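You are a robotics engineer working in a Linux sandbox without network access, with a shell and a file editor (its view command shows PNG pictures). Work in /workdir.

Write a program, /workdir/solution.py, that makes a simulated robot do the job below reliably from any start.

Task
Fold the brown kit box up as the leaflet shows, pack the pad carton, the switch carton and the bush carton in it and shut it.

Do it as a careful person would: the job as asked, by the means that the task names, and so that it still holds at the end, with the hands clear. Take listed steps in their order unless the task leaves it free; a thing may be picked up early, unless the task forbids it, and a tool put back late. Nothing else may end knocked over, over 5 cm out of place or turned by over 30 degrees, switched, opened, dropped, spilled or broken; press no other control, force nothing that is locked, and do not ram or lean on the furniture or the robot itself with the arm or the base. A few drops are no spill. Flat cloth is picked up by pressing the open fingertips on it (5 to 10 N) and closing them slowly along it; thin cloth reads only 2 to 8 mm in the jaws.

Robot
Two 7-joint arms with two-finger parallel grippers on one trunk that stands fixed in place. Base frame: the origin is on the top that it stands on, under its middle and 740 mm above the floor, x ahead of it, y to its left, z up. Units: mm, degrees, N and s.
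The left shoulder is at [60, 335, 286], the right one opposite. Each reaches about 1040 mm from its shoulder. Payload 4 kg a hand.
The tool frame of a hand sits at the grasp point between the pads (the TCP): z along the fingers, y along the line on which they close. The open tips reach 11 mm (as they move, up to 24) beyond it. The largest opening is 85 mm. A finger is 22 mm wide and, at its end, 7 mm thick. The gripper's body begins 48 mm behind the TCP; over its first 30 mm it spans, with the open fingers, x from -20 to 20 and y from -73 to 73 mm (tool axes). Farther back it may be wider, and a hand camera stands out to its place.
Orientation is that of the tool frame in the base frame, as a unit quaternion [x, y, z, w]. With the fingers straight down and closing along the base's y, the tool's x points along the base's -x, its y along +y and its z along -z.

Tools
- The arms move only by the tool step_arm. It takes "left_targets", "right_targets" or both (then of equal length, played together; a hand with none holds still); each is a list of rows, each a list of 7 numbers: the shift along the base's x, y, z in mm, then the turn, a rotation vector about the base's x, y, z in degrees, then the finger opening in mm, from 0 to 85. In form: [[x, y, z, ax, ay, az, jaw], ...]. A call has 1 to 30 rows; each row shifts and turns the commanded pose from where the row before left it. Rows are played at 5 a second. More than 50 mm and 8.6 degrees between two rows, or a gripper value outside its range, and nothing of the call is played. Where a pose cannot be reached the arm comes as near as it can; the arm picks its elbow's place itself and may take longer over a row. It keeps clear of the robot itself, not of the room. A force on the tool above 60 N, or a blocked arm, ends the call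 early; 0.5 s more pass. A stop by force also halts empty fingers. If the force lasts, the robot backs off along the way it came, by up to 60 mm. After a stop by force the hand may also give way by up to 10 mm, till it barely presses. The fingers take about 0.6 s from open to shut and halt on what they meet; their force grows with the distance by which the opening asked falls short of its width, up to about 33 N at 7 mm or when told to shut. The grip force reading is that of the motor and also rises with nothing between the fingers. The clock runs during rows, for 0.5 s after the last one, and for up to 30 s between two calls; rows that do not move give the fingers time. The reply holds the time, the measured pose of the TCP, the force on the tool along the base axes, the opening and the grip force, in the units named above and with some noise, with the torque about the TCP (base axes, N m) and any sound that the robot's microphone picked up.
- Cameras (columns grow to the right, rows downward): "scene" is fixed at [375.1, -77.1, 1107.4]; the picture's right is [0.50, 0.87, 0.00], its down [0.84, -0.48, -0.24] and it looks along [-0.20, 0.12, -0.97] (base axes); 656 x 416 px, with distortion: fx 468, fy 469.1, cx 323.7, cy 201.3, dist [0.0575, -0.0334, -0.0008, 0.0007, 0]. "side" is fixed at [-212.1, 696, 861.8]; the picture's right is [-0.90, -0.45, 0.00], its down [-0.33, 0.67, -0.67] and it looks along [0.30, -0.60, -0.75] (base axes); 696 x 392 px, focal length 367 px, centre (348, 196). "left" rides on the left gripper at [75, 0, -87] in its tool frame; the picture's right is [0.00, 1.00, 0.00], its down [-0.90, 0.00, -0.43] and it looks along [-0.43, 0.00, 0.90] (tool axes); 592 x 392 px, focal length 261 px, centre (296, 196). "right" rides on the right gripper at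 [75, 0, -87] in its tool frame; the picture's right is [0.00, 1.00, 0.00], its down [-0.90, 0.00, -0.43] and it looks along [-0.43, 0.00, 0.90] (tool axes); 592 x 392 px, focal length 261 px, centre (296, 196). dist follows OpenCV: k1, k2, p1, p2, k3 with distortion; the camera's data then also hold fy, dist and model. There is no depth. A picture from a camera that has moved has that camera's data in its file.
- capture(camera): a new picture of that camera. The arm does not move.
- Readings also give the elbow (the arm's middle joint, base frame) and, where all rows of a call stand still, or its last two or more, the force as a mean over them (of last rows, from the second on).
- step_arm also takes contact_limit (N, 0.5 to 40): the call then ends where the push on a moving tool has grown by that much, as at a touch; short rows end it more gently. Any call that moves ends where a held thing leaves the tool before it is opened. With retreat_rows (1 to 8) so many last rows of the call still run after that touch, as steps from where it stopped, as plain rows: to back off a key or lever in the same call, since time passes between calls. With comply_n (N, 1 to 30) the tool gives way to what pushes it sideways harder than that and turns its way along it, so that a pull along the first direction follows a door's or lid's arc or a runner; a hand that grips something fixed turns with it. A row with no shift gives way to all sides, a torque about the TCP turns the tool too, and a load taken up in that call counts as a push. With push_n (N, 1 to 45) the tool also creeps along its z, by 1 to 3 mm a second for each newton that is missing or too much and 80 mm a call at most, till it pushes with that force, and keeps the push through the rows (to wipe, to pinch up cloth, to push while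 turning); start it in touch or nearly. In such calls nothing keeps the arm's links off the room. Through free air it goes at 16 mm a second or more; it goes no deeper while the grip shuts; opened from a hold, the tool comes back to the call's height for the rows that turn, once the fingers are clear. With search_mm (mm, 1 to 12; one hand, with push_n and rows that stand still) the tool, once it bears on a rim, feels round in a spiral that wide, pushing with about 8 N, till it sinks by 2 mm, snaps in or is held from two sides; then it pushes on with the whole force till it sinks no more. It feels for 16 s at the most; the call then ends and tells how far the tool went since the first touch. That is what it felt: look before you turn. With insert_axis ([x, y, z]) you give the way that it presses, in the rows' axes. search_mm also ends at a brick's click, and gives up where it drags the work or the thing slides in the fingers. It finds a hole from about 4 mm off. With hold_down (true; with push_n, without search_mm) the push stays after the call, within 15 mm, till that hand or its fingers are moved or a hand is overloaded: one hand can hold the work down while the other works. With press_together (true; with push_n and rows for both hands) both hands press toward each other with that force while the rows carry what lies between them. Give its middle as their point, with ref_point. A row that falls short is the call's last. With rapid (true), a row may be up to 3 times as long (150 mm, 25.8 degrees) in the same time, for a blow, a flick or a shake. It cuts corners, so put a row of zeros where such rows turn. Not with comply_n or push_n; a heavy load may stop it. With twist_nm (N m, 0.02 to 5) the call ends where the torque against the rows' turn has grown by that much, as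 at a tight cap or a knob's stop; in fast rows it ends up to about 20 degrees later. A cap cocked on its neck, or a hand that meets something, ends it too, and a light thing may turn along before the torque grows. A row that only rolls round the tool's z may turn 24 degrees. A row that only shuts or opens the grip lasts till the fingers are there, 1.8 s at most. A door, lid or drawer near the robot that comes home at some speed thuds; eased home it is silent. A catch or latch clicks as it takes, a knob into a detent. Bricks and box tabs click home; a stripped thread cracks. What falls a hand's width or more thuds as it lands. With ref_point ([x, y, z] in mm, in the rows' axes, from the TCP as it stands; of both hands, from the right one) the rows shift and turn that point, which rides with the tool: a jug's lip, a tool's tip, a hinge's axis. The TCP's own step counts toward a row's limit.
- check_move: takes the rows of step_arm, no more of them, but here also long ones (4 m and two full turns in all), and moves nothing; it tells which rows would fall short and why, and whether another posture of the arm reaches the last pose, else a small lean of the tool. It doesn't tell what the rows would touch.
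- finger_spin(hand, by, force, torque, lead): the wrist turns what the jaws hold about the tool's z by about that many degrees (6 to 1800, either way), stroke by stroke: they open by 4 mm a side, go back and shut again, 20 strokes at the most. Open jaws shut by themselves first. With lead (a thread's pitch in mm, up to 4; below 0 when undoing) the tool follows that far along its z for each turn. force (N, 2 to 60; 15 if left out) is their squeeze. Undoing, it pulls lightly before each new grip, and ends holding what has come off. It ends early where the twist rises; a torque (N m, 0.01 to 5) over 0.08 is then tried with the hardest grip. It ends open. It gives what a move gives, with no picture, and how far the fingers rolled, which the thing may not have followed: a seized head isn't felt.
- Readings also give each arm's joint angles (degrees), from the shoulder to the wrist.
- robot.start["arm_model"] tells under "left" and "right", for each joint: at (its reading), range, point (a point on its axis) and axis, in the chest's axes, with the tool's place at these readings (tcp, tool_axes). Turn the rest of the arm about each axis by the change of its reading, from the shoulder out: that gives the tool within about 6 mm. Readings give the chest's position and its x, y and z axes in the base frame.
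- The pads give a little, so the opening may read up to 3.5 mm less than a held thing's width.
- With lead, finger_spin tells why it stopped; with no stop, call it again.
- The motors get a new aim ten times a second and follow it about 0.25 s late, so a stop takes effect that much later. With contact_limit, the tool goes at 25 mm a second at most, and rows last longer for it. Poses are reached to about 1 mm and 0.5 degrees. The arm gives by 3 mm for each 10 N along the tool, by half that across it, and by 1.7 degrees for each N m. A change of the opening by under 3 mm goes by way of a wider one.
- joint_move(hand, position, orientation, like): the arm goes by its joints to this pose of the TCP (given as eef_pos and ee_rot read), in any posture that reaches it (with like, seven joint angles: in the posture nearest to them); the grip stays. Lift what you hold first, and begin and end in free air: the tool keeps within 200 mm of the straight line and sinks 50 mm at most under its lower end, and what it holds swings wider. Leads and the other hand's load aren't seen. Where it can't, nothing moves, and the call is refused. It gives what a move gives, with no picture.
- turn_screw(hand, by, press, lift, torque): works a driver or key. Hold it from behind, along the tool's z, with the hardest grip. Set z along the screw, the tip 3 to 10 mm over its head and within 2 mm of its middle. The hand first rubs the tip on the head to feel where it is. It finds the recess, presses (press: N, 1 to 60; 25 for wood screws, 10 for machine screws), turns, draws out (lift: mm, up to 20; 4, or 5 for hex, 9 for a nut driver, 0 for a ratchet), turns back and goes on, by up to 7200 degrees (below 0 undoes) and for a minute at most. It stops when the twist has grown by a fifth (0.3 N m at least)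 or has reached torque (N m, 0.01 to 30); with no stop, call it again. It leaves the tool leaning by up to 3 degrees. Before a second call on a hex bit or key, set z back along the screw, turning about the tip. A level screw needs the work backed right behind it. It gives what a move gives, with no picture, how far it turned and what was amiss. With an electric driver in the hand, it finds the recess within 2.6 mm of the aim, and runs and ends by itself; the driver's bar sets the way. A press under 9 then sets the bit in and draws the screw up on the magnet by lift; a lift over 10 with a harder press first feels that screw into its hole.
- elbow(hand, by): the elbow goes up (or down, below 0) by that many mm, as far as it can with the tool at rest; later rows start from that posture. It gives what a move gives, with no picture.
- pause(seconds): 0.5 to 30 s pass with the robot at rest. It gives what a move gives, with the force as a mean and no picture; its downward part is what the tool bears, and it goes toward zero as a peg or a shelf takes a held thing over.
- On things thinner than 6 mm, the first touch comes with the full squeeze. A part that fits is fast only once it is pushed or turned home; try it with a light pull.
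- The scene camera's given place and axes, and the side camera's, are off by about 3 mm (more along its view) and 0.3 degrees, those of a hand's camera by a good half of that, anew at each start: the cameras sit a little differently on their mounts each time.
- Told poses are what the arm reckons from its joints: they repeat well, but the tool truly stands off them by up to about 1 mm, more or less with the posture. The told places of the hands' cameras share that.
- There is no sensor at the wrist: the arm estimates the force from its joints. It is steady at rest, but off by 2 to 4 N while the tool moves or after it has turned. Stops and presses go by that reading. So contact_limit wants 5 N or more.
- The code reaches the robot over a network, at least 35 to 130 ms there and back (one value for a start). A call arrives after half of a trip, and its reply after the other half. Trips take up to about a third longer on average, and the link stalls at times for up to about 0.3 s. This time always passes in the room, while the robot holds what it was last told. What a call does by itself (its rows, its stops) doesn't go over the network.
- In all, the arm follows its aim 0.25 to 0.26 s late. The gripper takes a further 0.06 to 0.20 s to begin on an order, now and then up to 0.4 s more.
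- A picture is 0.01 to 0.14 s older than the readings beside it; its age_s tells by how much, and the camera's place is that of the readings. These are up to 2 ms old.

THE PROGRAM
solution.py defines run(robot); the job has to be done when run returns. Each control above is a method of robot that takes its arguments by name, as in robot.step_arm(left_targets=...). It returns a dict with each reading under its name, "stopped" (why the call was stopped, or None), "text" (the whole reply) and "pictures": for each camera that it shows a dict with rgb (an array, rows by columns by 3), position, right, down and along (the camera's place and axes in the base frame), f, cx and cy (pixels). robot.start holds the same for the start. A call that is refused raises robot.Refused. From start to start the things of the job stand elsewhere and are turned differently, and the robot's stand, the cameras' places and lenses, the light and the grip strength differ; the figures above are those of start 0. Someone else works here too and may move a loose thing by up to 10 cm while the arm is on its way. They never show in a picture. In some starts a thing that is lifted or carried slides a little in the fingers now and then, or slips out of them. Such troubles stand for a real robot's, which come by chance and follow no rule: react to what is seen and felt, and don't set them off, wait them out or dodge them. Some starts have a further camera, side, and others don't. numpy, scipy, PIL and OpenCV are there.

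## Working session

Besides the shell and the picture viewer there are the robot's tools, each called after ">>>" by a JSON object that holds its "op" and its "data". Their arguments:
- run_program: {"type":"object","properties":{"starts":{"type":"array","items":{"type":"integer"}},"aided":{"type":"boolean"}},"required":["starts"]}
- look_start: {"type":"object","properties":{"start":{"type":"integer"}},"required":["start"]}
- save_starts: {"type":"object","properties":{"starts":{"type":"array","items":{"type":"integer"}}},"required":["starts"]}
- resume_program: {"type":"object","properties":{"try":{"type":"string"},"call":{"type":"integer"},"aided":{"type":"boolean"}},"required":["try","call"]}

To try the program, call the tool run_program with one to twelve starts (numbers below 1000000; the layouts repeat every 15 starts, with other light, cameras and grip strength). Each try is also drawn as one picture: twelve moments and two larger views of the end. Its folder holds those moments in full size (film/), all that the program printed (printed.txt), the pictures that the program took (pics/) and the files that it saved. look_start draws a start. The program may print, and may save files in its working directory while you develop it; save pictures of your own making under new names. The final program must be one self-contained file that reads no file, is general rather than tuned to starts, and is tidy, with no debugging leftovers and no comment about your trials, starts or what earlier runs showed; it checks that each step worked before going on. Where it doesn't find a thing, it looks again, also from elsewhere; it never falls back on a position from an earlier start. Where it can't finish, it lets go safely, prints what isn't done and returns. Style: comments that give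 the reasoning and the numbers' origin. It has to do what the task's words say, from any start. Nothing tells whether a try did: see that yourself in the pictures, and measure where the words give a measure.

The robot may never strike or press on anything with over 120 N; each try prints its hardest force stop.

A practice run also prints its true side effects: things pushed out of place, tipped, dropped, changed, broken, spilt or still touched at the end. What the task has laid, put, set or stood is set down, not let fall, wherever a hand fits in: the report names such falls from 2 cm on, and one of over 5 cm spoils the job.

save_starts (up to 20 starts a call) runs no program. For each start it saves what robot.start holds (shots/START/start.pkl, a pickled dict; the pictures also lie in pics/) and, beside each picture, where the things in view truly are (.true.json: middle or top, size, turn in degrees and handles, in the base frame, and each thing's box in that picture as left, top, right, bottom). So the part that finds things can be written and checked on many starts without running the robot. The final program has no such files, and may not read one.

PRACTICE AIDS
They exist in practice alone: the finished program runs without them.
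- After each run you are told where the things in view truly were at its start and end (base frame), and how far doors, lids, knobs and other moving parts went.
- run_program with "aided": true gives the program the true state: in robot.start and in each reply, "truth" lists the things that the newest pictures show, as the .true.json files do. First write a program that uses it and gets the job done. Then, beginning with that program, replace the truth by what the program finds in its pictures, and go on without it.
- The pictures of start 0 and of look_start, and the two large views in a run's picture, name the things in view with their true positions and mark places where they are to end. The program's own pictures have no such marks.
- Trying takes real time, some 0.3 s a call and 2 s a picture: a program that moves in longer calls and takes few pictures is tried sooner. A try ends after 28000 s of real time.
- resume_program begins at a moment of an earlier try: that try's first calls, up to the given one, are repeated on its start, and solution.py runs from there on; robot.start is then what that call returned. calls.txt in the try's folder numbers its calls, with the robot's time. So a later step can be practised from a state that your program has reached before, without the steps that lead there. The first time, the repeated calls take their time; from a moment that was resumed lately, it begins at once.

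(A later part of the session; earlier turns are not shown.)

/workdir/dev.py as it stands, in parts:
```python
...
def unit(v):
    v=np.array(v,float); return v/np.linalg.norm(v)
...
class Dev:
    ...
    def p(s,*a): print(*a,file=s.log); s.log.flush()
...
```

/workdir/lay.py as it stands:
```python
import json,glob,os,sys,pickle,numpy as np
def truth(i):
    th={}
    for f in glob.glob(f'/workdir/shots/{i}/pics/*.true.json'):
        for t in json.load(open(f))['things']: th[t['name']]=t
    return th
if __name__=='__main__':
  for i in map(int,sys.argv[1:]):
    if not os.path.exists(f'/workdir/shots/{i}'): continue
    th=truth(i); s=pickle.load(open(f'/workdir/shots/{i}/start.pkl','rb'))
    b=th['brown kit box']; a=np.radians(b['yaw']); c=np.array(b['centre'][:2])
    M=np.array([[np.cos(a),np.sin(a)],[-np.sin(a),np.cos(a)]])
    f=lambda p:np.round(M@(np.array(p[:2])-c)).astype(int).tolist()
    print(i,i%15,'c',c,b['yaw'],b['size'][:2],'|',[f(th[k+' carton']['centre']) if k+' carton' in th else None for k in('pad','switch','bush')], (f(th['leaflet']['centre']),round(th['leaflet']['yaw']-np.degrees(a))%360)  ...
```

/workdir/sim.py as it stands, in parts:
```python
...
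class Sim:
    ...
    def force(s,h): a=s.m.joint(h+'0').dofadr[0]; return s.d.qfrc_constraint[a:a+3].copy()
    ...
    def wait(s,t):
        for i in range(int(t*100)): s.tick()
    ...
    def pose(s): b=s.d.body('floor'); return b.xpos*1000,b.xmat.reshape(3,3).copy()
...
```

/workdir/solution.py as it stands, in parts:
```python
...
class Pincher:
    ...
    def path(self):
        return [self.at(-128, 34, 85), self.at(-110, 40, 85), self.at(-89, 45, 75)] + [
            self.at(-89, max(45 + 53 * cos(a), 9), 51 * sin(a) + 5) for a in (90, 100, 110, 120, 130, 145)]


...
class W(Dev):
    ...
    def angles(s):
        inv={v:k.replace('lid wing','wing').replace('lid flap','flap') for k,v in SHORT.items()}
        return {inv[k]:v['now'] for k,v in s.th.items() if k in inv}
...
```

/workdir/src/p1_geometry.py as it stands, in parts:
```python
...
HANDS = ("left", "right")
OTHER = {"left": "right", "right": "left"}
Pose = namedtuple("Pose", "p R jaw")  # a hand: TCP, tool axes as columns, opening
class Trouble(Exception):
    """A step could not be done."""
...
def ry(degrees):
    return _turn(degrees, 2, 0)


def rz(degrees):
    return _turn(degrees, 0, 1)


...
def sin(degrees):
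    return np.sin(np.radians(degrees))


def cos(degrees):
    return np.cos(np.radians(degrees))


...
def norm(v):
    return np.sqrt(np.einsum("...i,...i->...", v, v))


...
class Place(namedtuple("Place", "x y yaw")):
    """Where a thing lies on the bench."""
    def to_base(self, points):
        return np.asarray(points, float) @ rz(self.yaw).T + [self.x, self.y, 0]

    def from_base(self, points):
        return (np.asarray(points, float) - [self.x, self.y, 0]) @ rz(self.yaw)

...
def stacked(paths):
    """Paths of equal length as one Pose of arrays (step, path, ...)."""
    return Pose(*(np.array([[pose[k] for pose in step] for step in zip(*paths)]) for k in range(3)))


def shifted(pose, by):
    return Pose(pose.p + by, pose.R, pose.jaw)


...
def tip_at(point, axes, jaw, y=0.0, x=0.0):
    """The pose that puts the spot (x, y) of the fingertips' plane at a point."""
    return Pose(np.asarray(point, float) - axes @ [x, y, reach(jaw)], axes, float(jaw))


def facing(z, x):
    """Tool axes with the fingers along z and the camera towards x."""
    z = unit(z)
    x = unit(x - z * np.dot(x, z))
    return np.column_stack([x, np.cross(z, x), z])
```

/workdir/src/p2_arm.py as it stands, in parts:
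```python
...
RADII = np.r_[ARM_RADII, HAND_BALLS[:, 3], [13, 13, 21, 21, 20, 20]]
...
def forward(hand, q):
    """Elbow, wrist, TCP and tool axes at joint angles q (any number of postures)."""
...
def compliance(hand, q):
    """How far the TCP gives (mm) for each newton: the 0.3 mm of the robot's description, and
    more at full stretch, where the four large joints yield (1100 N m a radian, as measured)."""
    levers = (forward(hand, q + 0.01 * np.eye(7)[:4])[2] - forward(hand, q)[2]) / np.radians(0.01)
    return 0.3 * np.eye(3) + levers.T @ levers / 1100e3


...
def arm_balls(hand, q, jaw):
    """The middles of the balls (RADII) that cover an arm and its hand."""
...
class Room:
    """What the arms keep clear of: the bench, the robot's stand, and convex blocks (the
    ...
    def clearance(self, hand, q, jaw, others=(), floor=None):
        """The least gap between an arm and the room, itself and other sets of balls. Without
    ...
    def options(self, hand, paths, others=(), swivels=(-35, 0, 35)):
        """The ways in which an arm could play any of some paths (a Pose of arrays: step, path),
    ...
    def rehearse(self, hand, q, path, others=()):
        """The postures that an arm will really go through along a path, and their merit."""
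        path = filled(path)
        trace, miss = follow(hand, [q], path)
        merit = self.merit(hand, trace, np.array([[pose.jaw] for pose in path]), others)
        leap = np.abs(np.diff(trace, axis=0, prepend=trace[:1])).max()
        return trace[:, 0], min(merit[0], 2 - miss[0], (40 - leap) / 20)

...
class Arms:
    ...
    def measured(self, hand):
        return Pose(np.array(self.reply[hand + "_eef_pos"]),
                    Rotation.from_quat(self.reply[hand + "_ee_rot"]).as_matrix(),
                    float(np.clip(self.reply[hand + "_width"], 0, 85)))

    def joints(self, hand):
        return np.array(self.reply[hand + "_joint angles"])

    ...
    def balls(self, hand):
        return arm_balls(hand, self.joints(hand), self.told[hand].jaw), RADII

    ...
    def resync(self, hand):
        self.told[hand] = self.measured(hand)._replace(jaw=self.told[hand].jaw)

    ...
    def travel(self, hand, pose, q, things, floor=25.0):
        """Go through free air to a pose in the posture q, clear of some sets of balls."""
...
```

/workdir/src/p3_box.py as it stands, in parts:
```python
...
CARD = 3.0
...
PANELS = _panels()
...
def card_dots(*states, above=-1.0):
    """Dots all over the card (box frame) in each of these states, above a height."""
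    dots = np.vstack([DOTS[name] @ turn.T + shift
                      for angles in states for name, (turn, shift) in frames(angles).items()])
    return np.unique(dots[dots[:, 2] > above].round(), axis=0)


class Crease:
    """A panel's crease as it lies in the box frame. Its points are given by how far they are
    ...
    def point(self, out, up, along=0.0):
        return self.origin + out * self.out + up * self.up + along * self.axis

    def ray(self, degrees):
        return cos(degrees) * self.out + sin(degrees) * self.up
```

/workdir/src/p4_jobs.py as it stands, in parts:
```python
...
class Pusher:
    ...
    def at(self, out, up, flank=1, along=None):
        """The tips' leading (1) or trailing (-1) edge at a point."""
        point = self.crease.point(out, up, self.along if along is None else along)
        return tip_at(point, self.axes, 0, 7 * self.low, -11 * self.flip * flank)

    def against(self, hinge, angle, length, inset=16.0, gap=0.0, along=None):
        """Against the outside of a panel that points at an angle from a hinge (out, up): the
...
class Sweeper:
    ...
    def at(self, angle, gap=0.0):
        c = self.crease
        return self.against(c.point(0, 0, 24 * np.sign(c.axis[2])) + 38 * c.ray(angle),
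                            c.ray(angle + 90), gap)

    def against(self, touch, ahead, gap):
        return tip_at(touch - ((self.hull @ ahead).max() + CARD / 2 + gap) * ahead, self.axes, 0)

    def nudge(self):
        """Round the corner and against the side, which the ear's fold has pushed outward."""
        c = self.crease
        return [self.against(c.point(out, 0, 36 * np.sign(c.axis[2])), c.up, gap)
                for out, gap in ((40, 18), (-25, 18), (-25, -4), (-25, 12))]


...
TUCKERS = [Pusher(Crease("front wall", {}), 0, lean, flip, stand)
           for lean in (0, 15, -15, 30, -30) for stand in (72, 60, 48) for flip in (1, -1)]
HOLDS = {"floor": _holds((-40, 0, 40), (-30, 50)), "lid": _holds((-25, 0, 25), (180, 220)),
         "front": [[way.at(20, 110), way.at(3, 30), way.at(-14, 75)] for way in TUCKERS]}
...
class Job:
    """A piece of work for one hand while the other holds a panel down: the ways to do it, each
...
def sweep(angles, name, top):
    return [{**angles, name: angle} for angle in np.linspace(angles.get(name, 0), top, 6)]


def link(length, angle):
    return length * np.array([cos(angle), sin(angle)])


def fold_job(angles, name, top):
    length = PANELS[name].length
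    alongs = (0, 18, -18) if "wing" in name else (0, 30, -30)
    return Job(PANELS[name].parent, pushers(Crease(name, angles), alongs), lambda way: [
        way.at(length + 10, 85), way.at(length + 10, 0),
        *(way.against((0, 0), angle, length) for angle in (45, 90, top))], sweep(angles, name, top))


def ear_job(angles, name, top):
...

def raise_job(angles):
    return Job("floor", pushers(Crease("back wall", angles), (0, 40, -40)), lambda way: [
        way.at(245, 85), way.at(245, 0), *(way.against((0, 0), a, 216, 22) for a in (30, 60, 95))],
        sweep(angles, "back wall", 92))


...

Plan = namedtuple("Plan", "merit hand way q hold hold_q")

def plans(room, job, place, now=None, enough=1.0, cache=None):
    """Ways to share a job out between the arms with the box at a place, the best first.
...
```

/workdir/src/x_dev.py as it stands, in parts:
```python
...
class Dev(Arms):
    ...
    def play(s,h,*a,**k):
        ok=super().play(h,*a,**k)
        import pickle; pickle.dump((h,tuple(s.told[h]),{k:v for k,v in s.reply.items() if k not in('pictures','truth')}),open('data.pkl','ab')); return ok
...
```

```bash
cd /workdir && cat > src/p6_work.py <<'E'


# ---------------------------------------------------------------- the handwork

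class Worker(Arms):
    """The moves that touch the box and the cartons. Poses are in the box frame unless told."""

    def things(self):
        dots = card_dots(self.angles, above=15)
        return [(self.box.to_base(dots), 4.0)] if len(dots) else []

    def go(self, hand, path, **options):
        if not self.play(hand, [self.box.pose(pose) for pose in path], **options):
            raise Trouble("the %s hand was stopped" % hand)

    def felt(self, hand, bias):
        return rz(-self.box.yaw) @ (self.force(hand) - bias)

    def give(self, hand, force):
        """How far beyond a pose the hand must be told to go to push with a force there."""
        turn = rz(self.box.yaw)
        return turn.T @ compliance(hand, self.joints(hand)) @ turn @ force

    def here(self, hand):
        told = self.told[hand]
        return Pose(self.box.from_base(self.measured(hand).p), rz(-self.box.yaw) @ told.R, told.jaw)

    def insist(self, hand, pose, most=8.0):
        """Make up for what the arm has given way."""
        short = self.box.to_base(pose.p) - self.measured(hand).p
        self.play(hand, [shifted(self.told[hand], short * min(1, most / max(norm(short), 1e-6)))])

    def withdraw(self, hand):
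        if self.holding and self.holding[0] == hand:
            self.holding = None
            self.resync(hand)
        if self.told[hand].p[2] < 105:
            self.play(hand, [shifted(self.told[hand], (110 - self.told[hand].p[2]) * Z)], mm=25)

    def make_way(self, hand, avoid):
        """Take an arm out of the way of some postures of the other, by as little as will do."""
        self.withdraw(hand)
        now, jaw = self.joints(hand), self.told[hand].jaw
        aloft = np.array([[a, b, 0, c, 0, np.copysign(d, now[5]), now[6]] for a in range(-150, 151, 15)
                          for b in (-30, -10, 10) for c in (50, 80) for d in (40, 90)])
        q = np.vstack([now, aloft, (now + aloft) / 2])
        others = [(arm_balls(OTHER[hand], posture, 85.0), RADII) for posture in avoid]
        gap = self.room.clearance(hand, q, jaw, [self.balls(OTHER[hand])] + others + self.things(), 40)
        k = np.argmax(np.minimum(gap, 40) - 0.02 * np.abs(q - now).max(1))
        if k:
            self.travel(hand, Pose(*forward(hand, q[k])[2:], jaw), q[k], self.things())

    def engage(self, job, newtons=32.0):
        """Set one hand to hold the box and bring the other to the start of a job."""
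        found = plans(self.room, job, self.box, {hand: self.joints(hand) for hand in HANDS})
        if not found:
            raise Trouble("the arms can't reach the work")
        plan = found[0]
        hand, other, hold = plan.hand, OTHER[plan.hand], HOLDS[job.hold][plan.hold]
        self.note("plan", plan)
        self.withdraw(hand)
        if self.holding != (other, job.hold, plan.hold) or np.abs(plan.hold_q - self.joints(other)).max() > 25:
            self.withdraw(other)
            trace, _ = self.room.rehearse(other, plan.hold_q, [self.box.pose(pose) for pose in hold])
            self.make_way(hand, trace[[0, -1]])
            self.travel(other, self.box.pose(hold[0]), plan.hold_q, self.things())
            self.look(other)
            if newtons:
                give = self.give(other, -newtons * Z)
                self.go(other, [shifted(hold[1], 3 * Z)], mm=20)
                # An arm that is some 45 mm off its aim counts as blocked.
                self.go(other, [shifted(hold[1], give * min(1, 27 / norm(give)) - Z)], mm=7, rest=1)
                self.holding = other, job.hold, plan.hold
        self.travel(hand, self.box.pose(job.paths[plan.way][0]), plan.q, self.things())
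        self.look(hand)
        return hand, job.ways[plan.way], plan.hold

    def lift_edge(self, hand, way, length, newtons=14.0, up_to=50.0):
        """Raise a flat panel by friction: the fingers stand on the bench, press on its edge
        towards the crease, and carry the edge along its arc."""
        crease = way.crease
        self.go(hand, [way.at(length + 7, 4)], mm=25)
        bias = self.force(hand)
        self.go(hand, [way.at(length + 7, -3.5), way.at(length - 2, -3.5)], mm=5)
        for _ in range(3):
            self.go(hand, [shifted(self.here(hand), self.give(hand, -newtons * crease.out - 2 * Z) - crease.out)], rest=1)
            if self.felt(hand, bias) @ crease.out > 0.8 * newtons:
                break
        self.note("pre", hand)
        start = shifted(self.here(hand), -(length + 1) * crease.out)
        self.go(hand, [shifted(start, length * crease.ray(a) + self.give(
            hand, 200 / length * crease.ray(a + 90) - newtons * crease.ray(a)))
            for a in np.linspace(0, up_to, 7)[1:]], mm=30)
        self.go(hand, [shifted(self.here(hand), (length * (1 - cos(up_to)) + 12) * crease.out)], mm=15)
        self.look(hand)

    def fold(self, name, top, seconds=4.5):
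        hand, way, _ = self.engage(fold_job(self.angles, name, top))
        length = PANELS[name].length
        for _ in range(3):
            if self.angles.get(name, 0) < 8:
                self.lift_edge(hand, way, length)
        now = self.angles.get(name, 0)
        self.go(hand, [way.against((0, 0), now, length, gap=12)], mm=15)
        over = [way.against((0, 0), a, length) for a in np.linspace(now, top, 15)]
        self.go(hand, over, mm=15)
        self.insist(hand, over[-1])
        self.wait(seconds)
        self.note("top", hand)
        self.go(hand, [way.against((0, 0), a, length, gap=5)
                       for a in np.linspace(top, 0.58 * top - 8, 8)[1:]], mm=20)
        self.withdraw(hand)
        self.look(hand)

    def fold_ear(self, name, top):
        hand, way, _ = self.engage(ear_job(self.angles, name, top))
        now = self.angles[name]
        self.go(hand, [way.at(now, 10)], mm=20)
        self.go(hand, [way.at(a) for a in np.linspace(now, top, 12)], mm=20)
        self.wait(4.5)
        self.note("top", hand)
        self.go(hand, [way.at(a) for a in (120, 100, 75, 60)] + way.nudge() * ("front" in name), mm=18)
        self.withdraw(hand)
        self.look(hand)

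    def alone(self, paths):
        """Pick an arm for one of some paths (base frame; the earlier, the better liked) and
        bring it to that path's start, with the other arm out of the way."""
        best = None
        for hand in HANDS:
            found = self.room.options(hand, stacked(paths))
            cost = np.abs(found.q[0] - self.joints(hand)).max(-1) / 1000 + 0.3 * found.path / len(paths)
            for k in np.argsort(cost - found.merit)[:8]:
                trace, merit = self.room.rehearse(hand, found.q[0, k], paths[found.path[k]])
                if merit > 0 and (best is None or merit - cost[k] > best[0]):
                    best = merit - cost[k], hand, found.path[k], trace
        if best is None:
            raise Trouble("no arm reaches")
        _, hand, k, trace = best
        self.withdraw(hand)
        self.make_way(OTHER[hand], trace[::2])
        self.travel(hand, paths[k][0], trace[0], self.things())
        return hand, k
E
cat > prim.py <<'E'
LEAF={1: {'centre': [483.0, 116.0, 133.0], 'yaw': -148.0}, 3: {'centre': [378.0, 64.0, 133.0], 'yaw': -134.0}, 4: {'centre': [483.0, 125.0, 133.0], 'yaw': -148.0}, 5: {'centre': [401.0, 95.0, 133.0], 'yaw': -131.0}, 6: {'centre': [380.0, 61.0, 133.0], 'yaw': -147.0}, 7: {'centre': [503.0, 133.0, 133.0], 'yaw': -126.0}, 11: {'centre': [502.0, 101.0, 133.0], 'yaw': -133.0}, 14: {'centre': [407.0, 44.0, 133.0], 'yaw': -152.0}}
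def leaflet_block(t):
    pl=Place(*t['centre'][:2],t['yaw']); F=[]
    for n,p in((X,(210,0,0)),(-X,(-210,0,0)),(Y,(0,97,0)),(Z,(0,0,265)),(unit([0,-265,180]),(0,-97,0))):
        n=rz(pl.yaw)@n; F.append([*n,n@pl.to_base(p)])
    return np.array(F)
class W(Worker):
    def __init__(s,robot):
        super().__init__(robot,Room()); s.th={}; s.last={}; s.truth(robot.start); s.holding=None
    def init(s,lay,keep=False):
        s.look('scene','side',*(['left','right'] if keep else []))
        s.room.blocks['leaflet']=leaflet_block(LEAF[lay%15]); s.room.blocks['wall']=np.array([[*unit([-1,1,0]),-465]])
        for h in HANDS*(not keep): s.withdraw(h); s.look(h)
    def truth(s,r):
        t=r.get('truth') or []
        if isinstance(t,dict): t=t['things']
        for x in t: s.th[x['name'].replace('brown kit box ','').replace('lid wing','wing').replace('lid flap','flap')]=x
    def look(s,*cams,move=True):
        for c in cams: s.truth(s.robot.capture(camera=c))
        a={k:v['now'] for k,v in s.th.items() if 'now' in v}; b=s.th['brown kit box']
        if move: s.angles=a; s.box=Place(*b['centre'][:2],b['yaw'])
        ch={k:v for k,v in a.items() if abs(v-s.last.get(k,0))>1}; s.last.update(ch); pl=[int(x) for x in(*b['centre'],b['yaw'],b['tilt'])]
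        log('    ->',' '.join(f"{''.join(w[:2] for w in k.split())}={v:.0f}" for k,v in ch.items()),*(pl if np.abs(np.subtract(pl,s.last.get(0,0))).max()>2 else []))
        if np.abs(np.subtract(pl,s.last.get(0,0))).max()>2: s.last[0]=pl
    def note(s,tag,h,*cams):
        if tag=='plan': return log('plan',round(h.merit,2),h.hand,h.way,h.hold,'t%.0f'%s.reply['time_s'])
        r=s.reply; B=rz(s.box.yaw)
        extra=[l for l in r['text'].split('\n') if not l.startswith(('left_','right_','chest','time_s','left joints','right joints','stops so'))]
        log(tag,h[0],'e',np.round(B.T@(s.measured(h).p-s.told[h].p)).astype(int).tolist(),'F',np.round(B.T@s.force(h)).astype(int).tolist(),*(['w',r[h+'_width']] if r[h+'_width']>1 else []),*extra)
        s.look(*(cams or [h]),move=False)
    def move_carton(s,name,to,z=0):
        t=s.th[name+' carton']; a=Place(*t['centre'][:2],t['yaw']); L,Wd,H=t['size']; across=0 if name=='pad' else 90; w=Wd if name=='pad' else L
        G=[tip_at((0,0,5+11*abs(sin(k))),rz(across+f)@ry(k)@facing(-Z,X),w)._replace(jaw=min(85,w+22)) for k in(0,12,-12,24,-24) for f in(0,180)]
        P=[[a.pose(shifted(g,75*Z)),a.pose(g),a.pose(shifted(g,70*Z)),b.pose(shifted(g,70*Z)),b.pose(shifted(g,(z+.5)*Z))] for g in G for b in(to,to._replace(yaw=to.yaw+180))]
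        h,k=s.alone(P); p=P[k]; s.play(h,p[1:2],mm=20); s.play(h,[p[1]._replace(jaw=w-10)],jaw=85,rest=3); s.note('grip',h)
        s.play(h,[x._replace(jaw=w-10) for x in p[2:]],mm=22,degrees=8); s.play(h,[p[4]._replace(jaw=w+7)],jaw=85,rest=3); s.withdraw(h); s.play(h,[s.told[h]._replace(jaw=0)],jaw=85); s.look(h)
    def carry(s,*places):
        G=[tip_at((u,-83.1,28),ry(k)@facing(-Z,f*X),10)._replace(jaw=34) for k in(0,15,-15,30,-30) for u in(0,40,-40) for f in(1,-1)]
        P=[[s.box.pose(shifted(g,60*Z))]+[pl.pose(g) for pl in(s.box,*places)] for g in G]
        h,k=s.alone(P); p=P[k]; s.play(h,p[1:2],mm=20); s.play(h,[p[1]._replace(jaw=0)],jaw=85,rest=3); s.note('grip',h)
        way=[Place(*x) for a,b in zip((s.box,*places),places) for x in np.linspace(a,b,8)[1:]]
        s.play(h,[pl.pose(shifted(G[k],Z))._replace(jaw=0) for pl in way],mm=15,degrees=5); s.note('moved',h); s.play(h,[p[-1]],jaw=85,rest=3); s.withdraw(h); s.play(h,[s.told[h]._replace(jaw=0)],jaw=85); s.look(h,'scene')
LOG=open('log.txt','w')
def log(*a): print(*a,file=LOG); LOG.flush()
def run(robot):
    try: d=W(robot); exp(d)
    except Trouble as e: log('TROUBLE',e,d.reply['stopped'],[l for l in d.reply['text'].split('\n') if 'reach' in l])
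E
git rm -q src/x_dev.py 2>/dev/null; rm -f src/x_dev.py t0.py t0b.py dev.py
cat > l2 <<'E'
#!/bin/bash
/workdir/lg $1 | cut -c1-260 | grep -v '^ *-> *$' | tr '\n' ' ' | sed -E 's/ +/ /g; s/(plan|grip|step)/\n\1/g; s/, /,/g'
E
cat > e.py <<'E'
def exp(d):
    d.init(19); T=lambda t,n,y:Place((t-n)*.7071,(t+n)*.7071,y)
    d.move_carton('pad',T(810,-50,45)); d.move_carton('bush',T(830,170,45))
    d.carry(T(560,90,85),T(560,40,45))
    for s in HANDS: d.fold_ear(s+' back ear',158)
    for s in HANDS: d.fold(s+' wing',166)
    d.look('scene','side')
E
./build prim.py e.py; python3 -c "
from lay import *
print([(k,v['size'],v['yaw']) for k,v in truth(19).items() if 'carton' in k and 'goal' not in k])"; tail -2 runs/030*/calls.txt
```

```text
[('pad carton', [78.0, 56.0, 19.0], 115.0), ('switch carton', [70.0, 36.0, 26.0], 127.0), ('bush carton', [58.0, 32.0, 20.0], -18.0)]
167 264.4 s capture
168 264.6 s capture
```

>>> {"op": "resume_program", "data": {"try": "030_start19", "call": 168, "aided": true}}

```text
start 19: the program ran to its end; ended at 485 s after 133 calls; force stops 0; side effects: kit box lid is still touched; picture: runs/031_start19/film.png
truly, at the start (base frame, mm): brown kit box middle [264.0, 379.0, 2.0], turned 112.0 degrees; pad carton middle [474.0, 504.0, 10.0], turned 115.0 degrees; brown kit box inside top [263.0, 378.0, 3.0], turned 112.0 degrees; switch carton middle [526.0, 617.0, 13.0], turned 127.0 degrees; bush carton middle [427.0, 650.0, 10.0], turned -18.0 degrees; leaflet middle [483.0, 125.0, 133.0], turned -148.0 degrees; brown kit box inner wall middle [424.0, 445.0, 2.0], turned to -0.0 degrees (shut 90.0, open 0.0); brown kit box wall top middle [397.0, 434.0, 2.0], turned to -0.0 degrees (shut 90.0, open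 0.0); brown kit box front wall middle [369.0, 422.0, 2.0], turned to -0.0 degrees (shut 90.0, open 0.0); brown kit box right front ear middle [322.0, 536.0, 2.0], turned to -0.0 degrees (shut 90.0, open 0.0); brown kit box left front ear middle [415.0, 308.0, 2.0], turned to -0.0 degrees (shut 90.0, open 0.0); brown kit box left side middle [311.0, 265.0, 2.0], turned to 0.0 degrees (shut 90.0, open 0.0); brown kit box right side middle [218.0, 493.0, 2.0], turned to 0.0 degrees (shut 90.0, open 0.0); brown kit box left back ear middle [207.0, 223.0, 2.0], turned to 0.0 degrees (shut 90.0, open 0.0); brown kit box left lid wing middle [100.0, 189.0, 2.0], turned to 0.0 degrees (shut 90.0, open 0.0); brown kit box back wall middle [160.0, 336.0, 2.0], turned to -0.0 degrees (shut 90.0, open 0.0)
truly, at the end (base frame, mm): brown kit box middle [363.0, 421.0, 2.0], turned 43.0 degrees; pad carton middle [608.0, 537.0, 10.0], turned 45.0 degrees; brown kit box inside top [362.0, 423.0, 3.0], turned 43.0 degrees; switch carton middle [526.0, 617.0, 13.0], turned 127.0 degrees; bush carton middle [455.0, 707.0, 10.0], turned -17.0 degrees; brown kit box lid middle [212.0, 582.0, 1.0], turned to 0.1 degrees (shut 90.0, open 0.0); brown kit box back wall middle [286.0, 504.0, 2.0], turned to -0.1 degrees (shut 90.0, open 0.0); brown kit box right lid wing middle [274.0, 646.0, 22.0], turned to 97.4 degrees (shut 90.0, open 0.0); brown kit box right back ear middle [355.0, 528.0, 28.0], turned to 89.0 degrees (shut 90.0, open 0.0); brown kit box left lid wing middle [144.0, 523.0, 22.0], turned to 96.0 degrees (shut 90.0, open 0.0); brown kit box left back ear middle [258.0, 434.0, 28.0], turned to 93.0 degrees (shut 90.0, open 0.0); brown kit box lid flap middle [141.0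, 657.0, 1.0], turned to 0.1 degrees (shut 90.0, open 0.0); brown kit box right side middle [434.0, 488.0, 28.0], turned to 89.4 degrees (shut 90.0, open 0.0); brown kit box left side middle [293.0, 355.0, 28.0], turned to 89.4 degrees (shut 90.0, open 0.0); brown kit box inner wall middle [418.0, 363.0, 29.0], turned to 92.4 degrees (shut 90.0, open 0.0); brown kit box wall top middle [421.0, 361.0, 55.0], turned to 86.8 degrees (shut 90.0, open 0.0)
truly, parts that move: brown kit box inner wall turns from 90 (shut) to 0 (open) degrees: -0 at the start, -0 to 134.5 on the way, 92.4 at the end; brown kit box wall top turns from 90 (shut) to 0 (open) degrees: -0 at the start, -0 to 90.7 on the way, 86.8 at the end; brown kit box front wall turns from 90 (shut) to 0 (open) degrees: -0 at the start, -0 to 90.7 on the way, 89.5 at the end; brown kit box right front ear turns from 90 (shut) to 0 (open) degrees: -0 at the start, -0 to 90 on the way, 89.6 at the end; brown kit box left front ear turns from 90 (shut) to 0 (open) degrees: -0 at the start, -0 to -0 on the way, -0 at the end; brown kit box left side turns from 90 (shut) to 0 (open) degrees: 0 at the start, 0 to 89.5 on the way, 89.4 at the end; brown kit box right side turns from 90 (shut) to 0 (open) degrees: 0 at the start, 0 to 89.5 on the way, 89.4 at the end; brown kit box left back ear turns from 90 (shut) to 0 (open) degrees: 0 at the start, -29.5 to 159 on the way, 93 at the end
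```

```bash
cd /workdir && ./l2
```

```text
 -> risi=90 wato=89 ribaea=-31 inwa=90 frwa=90 rifrea=90 lesi=90 lebaea=-30 264 370 1 111 0 -> 262 363 2 111 0 
grip l e [0,0,0] F [0,0,1] w 56.0 
grip l e [0,0,0] F [1,0,1] w 48.0 
grip l e [0,0,0] F [1,0,3] w 9.5 -> inwa=92 moved l e [0,0,-1] F [0,0,1] w 9.5 -> 368 424 2 45 0 -> wato=87 
plan 0.75 right 35 148 t342 top r e [0,0,1] F [0,0,-2] -> lebaea=159 -> lebaea=93 
plan 0.94 left 0 15 t373 top l e [0,0,0] F [0,0,3] -> ribaea=153 -> ribaea=89 
plan 0.64 left 20 167 t410 pre l e [-3,0,1] F [-12,8,5] -> lewi=19 366 421 2 41 0 top l e [0,0,1] F [-1,5,6] -> lewi=164 -> lewi=96 
plan 0.67 left 4 167 t454 pre l e [8,1,4] F [14,2,4] -> 363 420 2 42 0 -> riwi=20 top l e [-1,1,2] F [0,0,6] -> riwi=166 -> riwi=97 
```

```bash
cd /workdir && ./sh '' '-6:' 3 0.9
tail -1 runs/031*/calls.txt
```

```text
301 484.8 s capture
```

View /workdir/tmp/a.jpg

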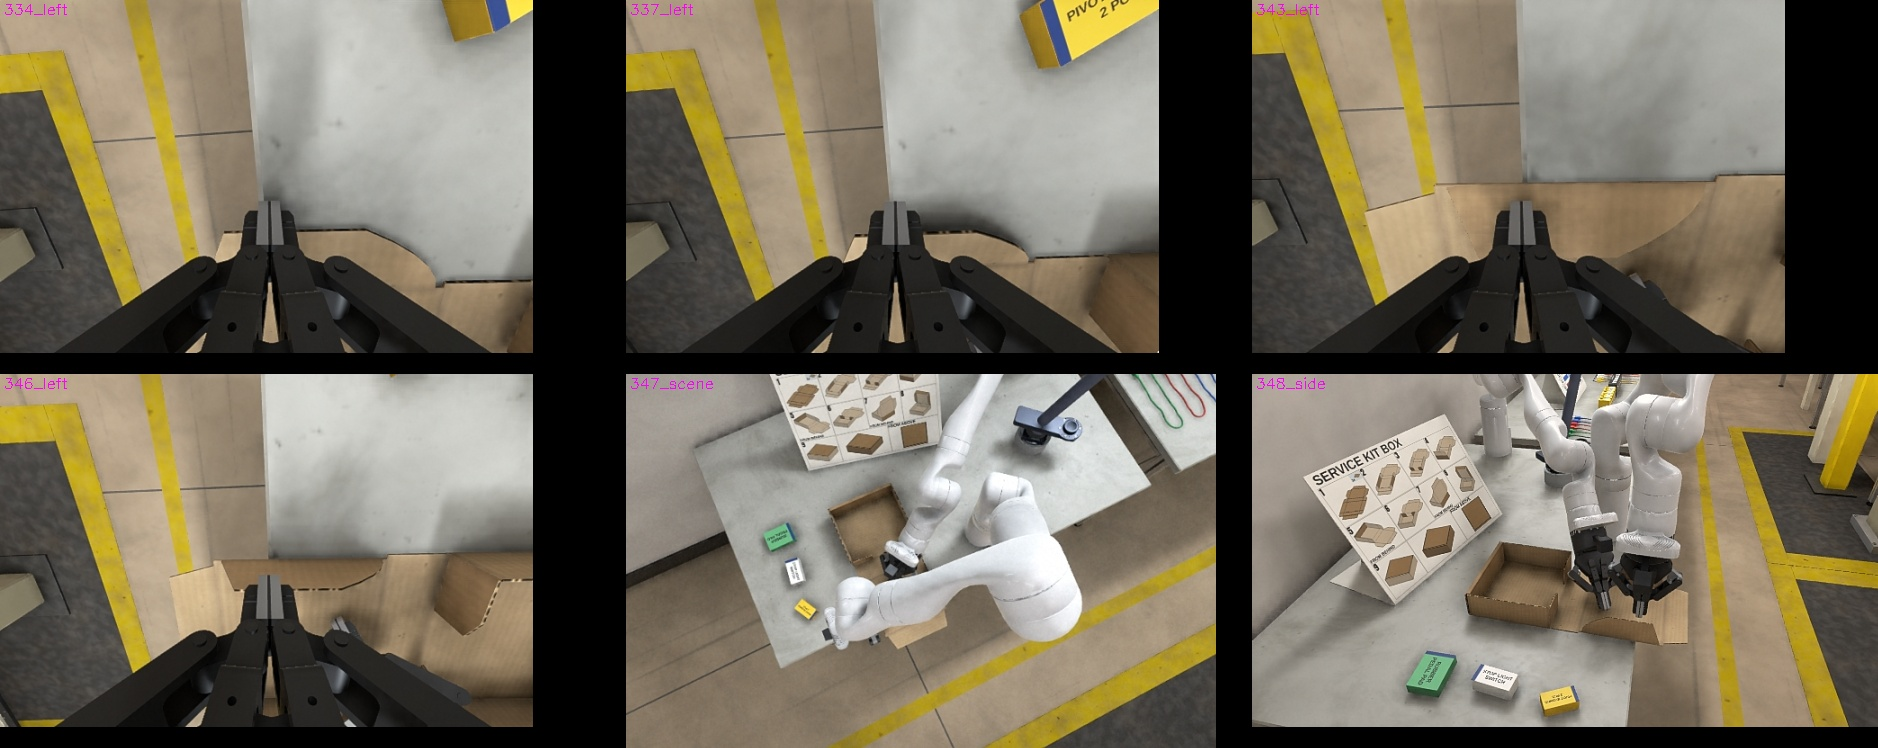

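```bash
cd /workdir && python3 - <<'E'
s=open('src/p4_jobs.py').read()
a=s.index('def raise_job'); b=s.index('Plan = namedtuple')
s=s[:a]+'''class LidHand:
    """The hand behind the lid, whose fingers close along the box. Spots are (out, up) from the
    back wall's crease; the hand stands at 90 degrees when upright, less when leaning back."""

    def __init__(self, lean, flip):
        self.crease, self.lean, self.flip = Crease("back wall", {}), lean, flip

    def at(self, spot, stand, jaw, ahead):
        """The line of the tips' plane that lies so far ahead of its middle, at a spot."""
        z = -cos(self.lean) * self.crease.ray(stand) - sin(self.lean) * self.crease.axis
        axes = facing(z, self.flip * np.cross(self.crease.ray(stand + 90), z))
        lowest = -11 * np.sign(round(axes[2, 0], 3))
        return tip_at(self.crease.point(*spot), axes, jaw, self.flip * ahead, lowest)

    def round_flap(self, angle, stand, jaw, up=0):
        return self.at(link(216.5, angle) + link(12, stand) + (jaw / 7, up), stand, jaw, 0)

    def behind(self, angle, stand, gap=0):
        return self.at(link(216, angle) - link(22, stand + 20) + (gap + 3, 0), stand, 0, 7)

    def on_lid(self, lid, distance, jaw=0):
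        spot = link(52.9, 90) + link(distance, 90 + lid) + link(CARD / 2, lid)
        return self.at(spot, 60, jaw, jaw / 2 + 7 * (lid < 60))

    def swing(self, start):
        return [self.behind(a, 60) for a in np.linspace(start, 92, 5)] + [
            self.on_lid(lid, distance) for lid, distance in ((15, 135), (30, 120), (45, 100), (66, 80))]


LID_HANDS = [LidHand(lean, flip) for lean in (0, 12, -12, 24, -24) for flip in (1, -1)]


def raise_job(angles):
    return Job("floor", LID_HANDS, lambda way: [
        way.round_flap(0, 95, 50, 70), way.round_flap(0, 95, 50), way.round_flap(45, 110, 0),
        way.behind(25, 85, 15), way.behind(60, 85), way.behind(97, 85)], sweep(angles, "back wall", 92))


def shut_job(angles):
    start = angles["back wall"] + 0.75 * angles["lid"]
    return Job("front", LID_HANDS, lambda way: [
        shifted(way.behind(start, 60, 20), 70 * Z), *way.swing(start)[::2], way.on_lid(90, 74, 85)],
        [angles] + sweep({**angles, "back wall": 90}, "lid", 90))


'''+s[b:]
open('src/p4_jobs.py','w').write(s)
E
cat > e.py <<'E'
def exp(d):
    d.init(19); d.fold('flap',108)
    h,w,_=d.engage(raise_job(d.angles)); o=OTHER[h]
    d.go(h,[w.round_flap(0,95,50)],mm=20); d.go(h,[w.round_flap(0,95,0)],rest=2); d.note('step',h)
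    d.go(h,[w.round_flap(a,95+a/3,0) for a in range(5,46,5)],mm=25); d.note('step',h,h,'side')
    d.go(h,[w.round_flap(a,95+a/3,0) for a in (38,31,24)],mm=30); d.go(h,[w.round_flap(24,103,50)],rest=2); d.go(h,[w.round_flap(24,103,50,55)],mm=20); d.note('step',h,h,'side')
    d.go(h,[shifted(w.behind(24,85,25),85*Z),w.behind(24,85,25)],mm=25,jaw=30); d.go(h,[w.behind(a,85) for a in np.linspace(24,99,12)],mm=25); d.wait(3); d.note('step',h,h,'side')
    d.go(h,[w.behind(a,85,8) for a in np.linspace(95,45,8)],mm=25); d.play(h,[shifted(d.told[h],70*Z)],mm=25); d.look(h,'side','scene')
    for x in HANDS: d.withdraw(x)
    d.look(o)
    for n,u,y in(('pad',0,0),('switch',63,90),('bush',-61,90)):
        d.look('side'); d.move_carton(n,Place(*d.box.to_base((u,4,0))[:2],d.box.yaw+y),3)
    d.look('side','scene')
E
./build prim.py e.py
```

```text
(no output)
```

>>> {"op": "resume_program", "data": {"try": "031_start19", "call": 301, "aided": true}}

```text
start 19: the program ran to its end; ended at 644 s after 105 calls; force stops 0; side effects: none; picture: runs/032_start19/film.png
truly, at the start (base frame, mm): brown kit box middle [264.0, 379.0, 2.0], turned 112.0 degrees; pad carton middle [474.0, 504.0, 10.0], turned 115.0 degrees; brown kit box inside top [263.0, 378.0, 3.0], turned 112.0 degrees; switch carton middle [526.0, 617.0, 13.0], turned 127.0 degrees; bush carton middle [427.0, 650.0, 10.0], turned -18.0 degrees; leaflet middle [483.0, 125.0, 133.0], turned -148.0 degrees; brown kit box inner wall middle [424.0, 445.0, 2.0], turned to -0.0 degrees (shut 90.0, open 0.0); brown kit box wall top middle [397.0, 434.0, 2.0], turned to -0.0 degrees (shut 90.0, open 0.0); brown kit box front wall middle [369.0, 422.0, 2.0], turned to -0.0 degrees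 (shut 90.0, open 0.0); brown kit box right front ear middle [322.0, 536.0, 2.0], turned to -0.0 degrees (shut 90.0, open 0.0); brown kit box left front ear middle [415.0, 308.0, 2.0], turned to -0.0 degrees (shut 90.0, open 0.0); brown kit box left side middle [311.0, 265.0, 2.0], turned to 0.0 degrees (shut 90.0, open 0.0); brown kit box right side middle [218.0, 493.0, 2.0], turned to 0.0 degrees (shut 90.0, open 0.0); brown kit box left back ear middle [207.0, 223.0, 2.0], turned to 0.0 degrees (shut 90.0, open 0.0); brown kit box left lid wing middle [100.0, 189.0, 2.0], turned to 0.0 degrees (shut 90.0, open 0.0); brown kit box back wall middle [160.0, 336.0, 2.0], turned to -0.0 degrees (shut 90.0, open 0.0)
truly, at the end (base frame, mm): brown kit box middle [366.0, 416.0, 2.0], turned 44.0 degrees; pad carton middle [363.0, 419.0, 13.0], turned 44.0 degrees; brown kit box inside top [365.0, 418.0, 3.0], turned 44.0 degrees; switch carton middle [408.0, 461.0, 16.0], turned 134.0 degrees; bush carton middle [319.0, 377.0, 13.0], turned -46.0 degrees; brown kit box left side middle [297.0, 349.0, 28.0], turned to 89.4 degrees (shut 90.0, open 0.0); brown kit box left back ear middle [261.0, 427.0, 28.0], turned to 92.9 degrees (shut 90.0, open 0.0); brown kit box wall top middle [424.0, 357.0, 55.0], turned to 86.6 degrees (shut 90.0, open 0.0); brown kit box inner wall middle [422.0, 359.0, 29.0], turned to 92.6 degrees (shut 90.0, open 0.0); brown kit box front wall middle [427.0, 354.0, 28.0], turned to 89.5 degrees (shut 90.0, open 0.0); brown kit box back wall middle [287.0, 497.0, 5.0], turned to 7.2 degrees (shut 90.0, open 0.0); brown kit box right back ear middle [355.0, 523.0, 28.0], turned to 88.9 degrees (shut 90.0, open 0.0); brown kit box right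 side middle [435.0, 484.0, 28.0], turned to 89.4 degrees (shut 90.0, open 0.0); brown kit box left lid wing middle [146.0, 512.0, 36.0], turned to 95.9 degrees (shut 90.0, open 0.0); brown kit box lid middle [212.0, 574.0, 15.0], turned to -2.3 degrees (shut 90.0, open 0.0); brown kit box right lid wing middle [274.0, 638.0, 36.0], turned to 97.3 degrees (shut 90.0, open 0.0)
truly, parts that move: brown kit box inner wall turns from 90 (shut) to 0 (open) degrees: -0 at the start, -0 to 92.6 on the way, 92.6 at the end; brown kit box wall top turns from 90 (shut) to 0 (open) degrees: -0 at the start, -0 to 88.8 on the way, 86.6 at the end; brown kit box front wall turns from 90 (shut) to 0 (open) degrees: -0 at the start, -0 to 89.6 on the way, 89.5 at the end; brown kit box right front ear turns from 90 (shut) to 0 (open) degrees: -0 at the start, -0 to 89.6 on the way, 89.6 at the end; brown kit box left front ear turns from 90 (shut) to 0 (open) degrees: -0 at the start, -0 to -0 on the way, -0 at the end; brown kit box left side turns from 90 (shut) to 0 (open) degrees: 0 at the start, 0 to 89.5 on the way, 89.4 at the end; brown kit box right side turns from 90 (shut) to 0 (open) degrees: 0 at the start, 0 to 89.5 on the way, 89.4 at the end; brown kit box left back ear turns from 90 (shut) to 0 (open) degrees: 0 at the start, -29.5 to 159 on the way, 92.9 at the end
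```

```bash
cd /workdir && ./l2; ./sh side '1:' 4 0.65; tail -1 runs/032*/calls.txt
```

```text
 -> riwi=97 ribaea=89 lewi=96 lebaea=93 risi=89 lesi=89 inwa=92 wato=87 363 421 2 43 0 
plan 0.7 left 0 167 t488 pre l e [1,8,1] F [1,14,1] -> 366 420 2 44 0 -> fl=20 369 421 2 44 0 top l e [1,1,2] F [1,5,5] -> fl=109 -> fl=62 
plan 1.0 left 0 93 t520 -> frwa=90 
step l e [1,0,0] F [-1,-1,2] w 2.8 -> fl=95 
step l e [-1,0,-1] F [1,0,-2] w 2.8 -> li=11 fl=62 
step l e [0,0,0] F [1,1,1] w 50.5 -> li=-1 bawa=8 
step l e [0,1,0] F [1,0,3] -> li=-3 bawa=7 rifrea=90 -> 366 416 2 44 0 
grip l e [0,0,0] F [1,2,3] w 56.0 
grip l e [0,0,0] F [1,-1,4] w 70.0 
grip l e [0,0,-1] F [1,1,2] w 58.0 406 643.5 s capture
```

View /workdir/tmp/a.jpg

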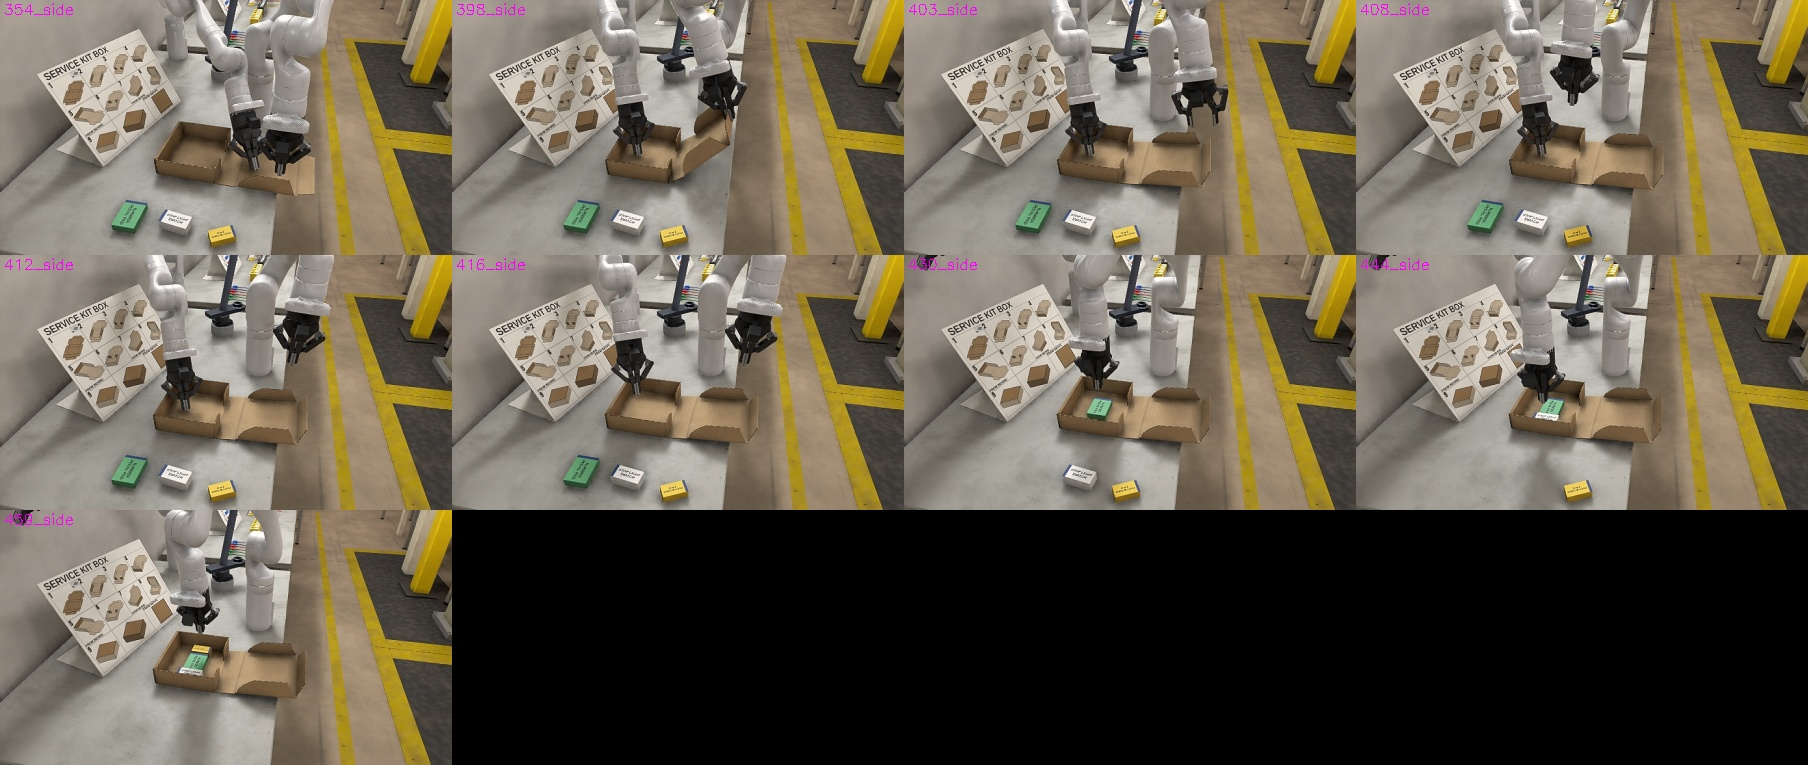

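```bash
cd /workdir && awk 'NR>322 && NR<372 {printf "%s:%s ", $1, substr($4,1,5)}' runs/032*/calls.txt
```

```text
323:step_ 324:step_ 325:pause 326:captu 327:step_ 328:step_ 329:captu 330:step_ 331:joint 332:joint 333:joint 334:captu 335:step_ 336:step_ 337:joint 338:joint 339:step_ 340:captu 341:step_ 342:step_ 343:captu 344:step_ 345:captu 346:captu 347:step_ 348:step_ 349:step_ 350:captu 351:captu 352:step_ 353:step_ 354:pause 355:captu 356:captu 357:step_ 358:step_ 359:captu 360:captu 361:captu 362:step_ 363:captu 364:captu 365:joint 366:joint 367:joint 368:joint 369:step_ 370:step_ 371:step_ 
```

```bash
cd /workdir
cat > e.py <<'E'
def exp(d):
    d.init(19)
    h,w,_=d.engage(raise_job(d.angles)); o=OTHER[h]
    d.go(h,[w.round_flap(5,95,50)],mm=20); d.go(h,[w.round_flap(5,95,0)],rest=2)
    d.go(h,[w.round_flap(a,95+a/4,0) for a in range(12,73,6)],mm=25); d.wait(4); d.note('step',h,h,'side',o)
    d.go(h,[w.round_flap(a,95+a/4,0) for a in range(66,23,-7)],mm=30); d.go(h,[w.round_flap(24,101,50)],rest=2); d.go(h,[w.round_flap(24,101,50,55)],mm=20); d.look(h,'side',o)
    a0=d.angles['back wall']+.75*d.angles['lid']
    d.go(h,[shifted(w.behind(a0,60,25),85*Z),w.behind(a0,60,25)],mm=25,jaw=30,degrees=8); d.go(h,[w.behind(a,60) for a in np.linspace(a0,99,12)],mm=25); d.wait(4); d.note('step',h,h,'side',o)
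    d.go(h,[w.behind(a,60,8) for a in np.linspace(95,25,10)]+[w.behind(25,60,35)],mm=25); d.play(h,[shifted(d.told[h],70*Z)],mm=25); d.look(h,'side','scene',o)
    for x in HANDS: d.withdraw(x)
    d.look(o)
    for n,u,y in(('pad',0,0),('switch',63,90),('bush',-61,90)):
        d.look('scene'); d.move_carton(n,Place(*d.box.to_base((u,4,0))[:2],d.box.yaw+y),3)
    d.look('side','scene')
    h,w,k=d.engage(shut_job(d.angles),0); o=OTHER[h]; F=TUCKERS[k]; a0=d.angles['back wall']+.75*d.angles['lid']
    N=lambda x:d.note('step',x,'side',h,o)
    d.go(o,[F.at(20,30),F.at(2,30)],mm=20); d.go(h,[w.behind(a0,60,20)],mm=25); S=w.swing(a0); d.go(h,S[:7],mm=18); N(h)
    d.go(h,[S[7],w.on_lid(55,76)],mm=8); N(h); d.go(h,[w.on_lid(55,72,85),w.on_lid(66,70,85),w.on_lid(66,84,85)],mm=8); N(h)
    def flap(lid,f,gap=0): e=90-lid; return F.at(*(np.array([-173.4,52.9])+link(163,e)+link(27,e-f)+link(1.5+gap,e-f+90)))
    d.go(o,[F.at(30,30),F.at(30,110),flap(66,58,10)],mm=20); d.go(o,[flap(66,f) for f in np.linspace(60,109,7)]); d.insist(o,flap(66,109)); N(o)
    off=d.box.from_base(d.told[o].p)-flap(66,109).p
    d.go(o,[shifted(flap(l,109),off) for l in(70,74,77.5)]); N(o)
    d.go(h,[w.on_lid(79,78,85)]); N(h); d.go(o,[shifted(flap(77.5,109),-20*Y)],mm=4); N(o)
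    d.go(h,[w.on_lid(93,76,85)],mm=5); d.wait(5); N(h); d.go(h,[shifted(w.on_lid(90,70,85),10*Z),shifted(w.on_lid(90,60,85),90*Z)],mm=15); N(h); d.wait(10); N(h)
E
./build prim.py e.py
```

```text
(no output)
```

>>> {"op": "resume_program", "data": {"try": "032_start19", "call": 361, "aided": true}}

```text
start 19: the program ran to its end; ended at 761 s after 138 calls; force stops 0; side effects: none; picture: runs/033_start19/film.png
truly, at the start (base frame, mm): brown kit box middle [264.0, 379.0, 2.0], turned 112.0 degrees; pad carton middle [474.0, 504.0, 10.0], turned 115.0 degrees; brown kit box inside top [263.0, 378.0, 3.0], turned 112.0 degrees; switch carton middle [526.0, 617.0, 13.0], turned 127.0 degrees; bush carton middle [427.0, 650.0, 10.0], turned -18.0 degrees; leaflet middle [483.0, 125.0, 133.0], turned -148.0 degrees; brown kit box inner wall middle [424.0, 445.0, 2.0], turned to -0.0 degrees (shut 90.0, open 0.0); brown kit box wall top middle [397.0, 434.0, 2.0], turned to -0.0 degrees (shut 90.0, open 0.0); brown kit box front wall middle [369.0, 422.0, 2.0], turned to -0.0 degrees (shut 90.0, open 0.0); brown kit box right front ear middle [322.0, 536.0, 2.0], turned to -0.0 degrees (shut 90.0, open 0.0); brown kit box left front ear middle [415.0, 308.0, 2.0], turned to -0.0 degrees (shut 90.0, open 0.0); brown kit box left side middle [311.0, 265.0, 2.0], turned to 0.0 degrees (shut 90.0, open 0.0); brown kit box right side middle [218.0, 493.0, 2.0], turned to 0.0 degrees (shut 90.0, open 0.0); brown kit box left back ear middle [207.0, 223.0, 2.0], turned to 0.0 degrees (shut 90.0, open 0.0); brown kit box left lid wing middle [100.0, 189.0, 2.0], turned to 0.0 degrees (shut 90.0, open 0.0); brown kit box back wall middle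 [160.0, 336.0, 2.0], turned to -0.0 degrees (shut 90.0, open 0.0)
truly, at the end (base frame, mm): brown kit box middle [367.0, 412.0, 2.0], turned 44.0 degrees; brown kit box wall top middle [425.0, 352.0, 55.0], turned to 86.1 degrees (shut 90.0, open 0.0); brown kit box front wall middle [428.0, 349.0, 28.0], turned to 89.5 degrees (shut 90.0, open 0.0); brown kit box inner wall middle [423.0, 354.0, 29.0], turned to 93.1 degrees (shut 90.0, open 0.0); brown kit box lid middle [362.0, 417.0, 52.0], turned to 94.1 degrees (shut 90.0, open 0.0); brown kit box back wall middle [306.0, 474.0, 28.0], turned to 87.8 degrees (shut 90.0, open 0.0); brown kit box right lid wing middle [428.0, 477.0, 31.0], turned to 96.4 degrees (shut 90.0, open 0.0); brown kit box left side middle [298.0, 344.0, 28.0], turned to 89.6 degrees (shut 90.0, open 0.0); brown kit box right side middle [436.0, 479.0, 28.0], turned to 89.6 degrees (shut 90.0, open 0.0); leaflet middle [483.0, 125.0, 133.0], turned -148.0 degrees
truly, parts that move: brown kit box inner wall turns from 90 (shut) to 0 (open) degrees: -0 at the start, -0 to 93.1 on the way, 93.1 at the end; brown kit box wall top turns from 90 (shut) to 0 (open) degrees: -0 at the start, -0 to 86.8 on the way, 86.1 at the end; brown kit box front wall turns from 90 (shut) to 0 (open) degrees: -0 at the start, -0 to 89.5 on the way, 89.5 at the end; brown kit box right front ear turns from 90 (shut) to 0 (open) degrees: -0 at the start, -0 to 89.6 on the way, 89.6 at the end; brown kit box left front ear turns from 90 (shut) to 0 (open) degrees: -0 at the start, -0 to -0 on the way, -0 at the end; brown kit box left side turns from 90 (shut) to 0 (open) degrees: 0 at the start, 0 to 89.6 on the way, 89.6 at the end; brown kit box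 right side turns from 90 (shut) to 0 (open) degrees: 0 at the start, 0 to 89.6 on the way, 89.6 at the end; brown kit box left back ear turns from 90 (shut) to 0 (open) degrees: 0 at the start, 0 to 93 on the way, 89.5 at the end
```

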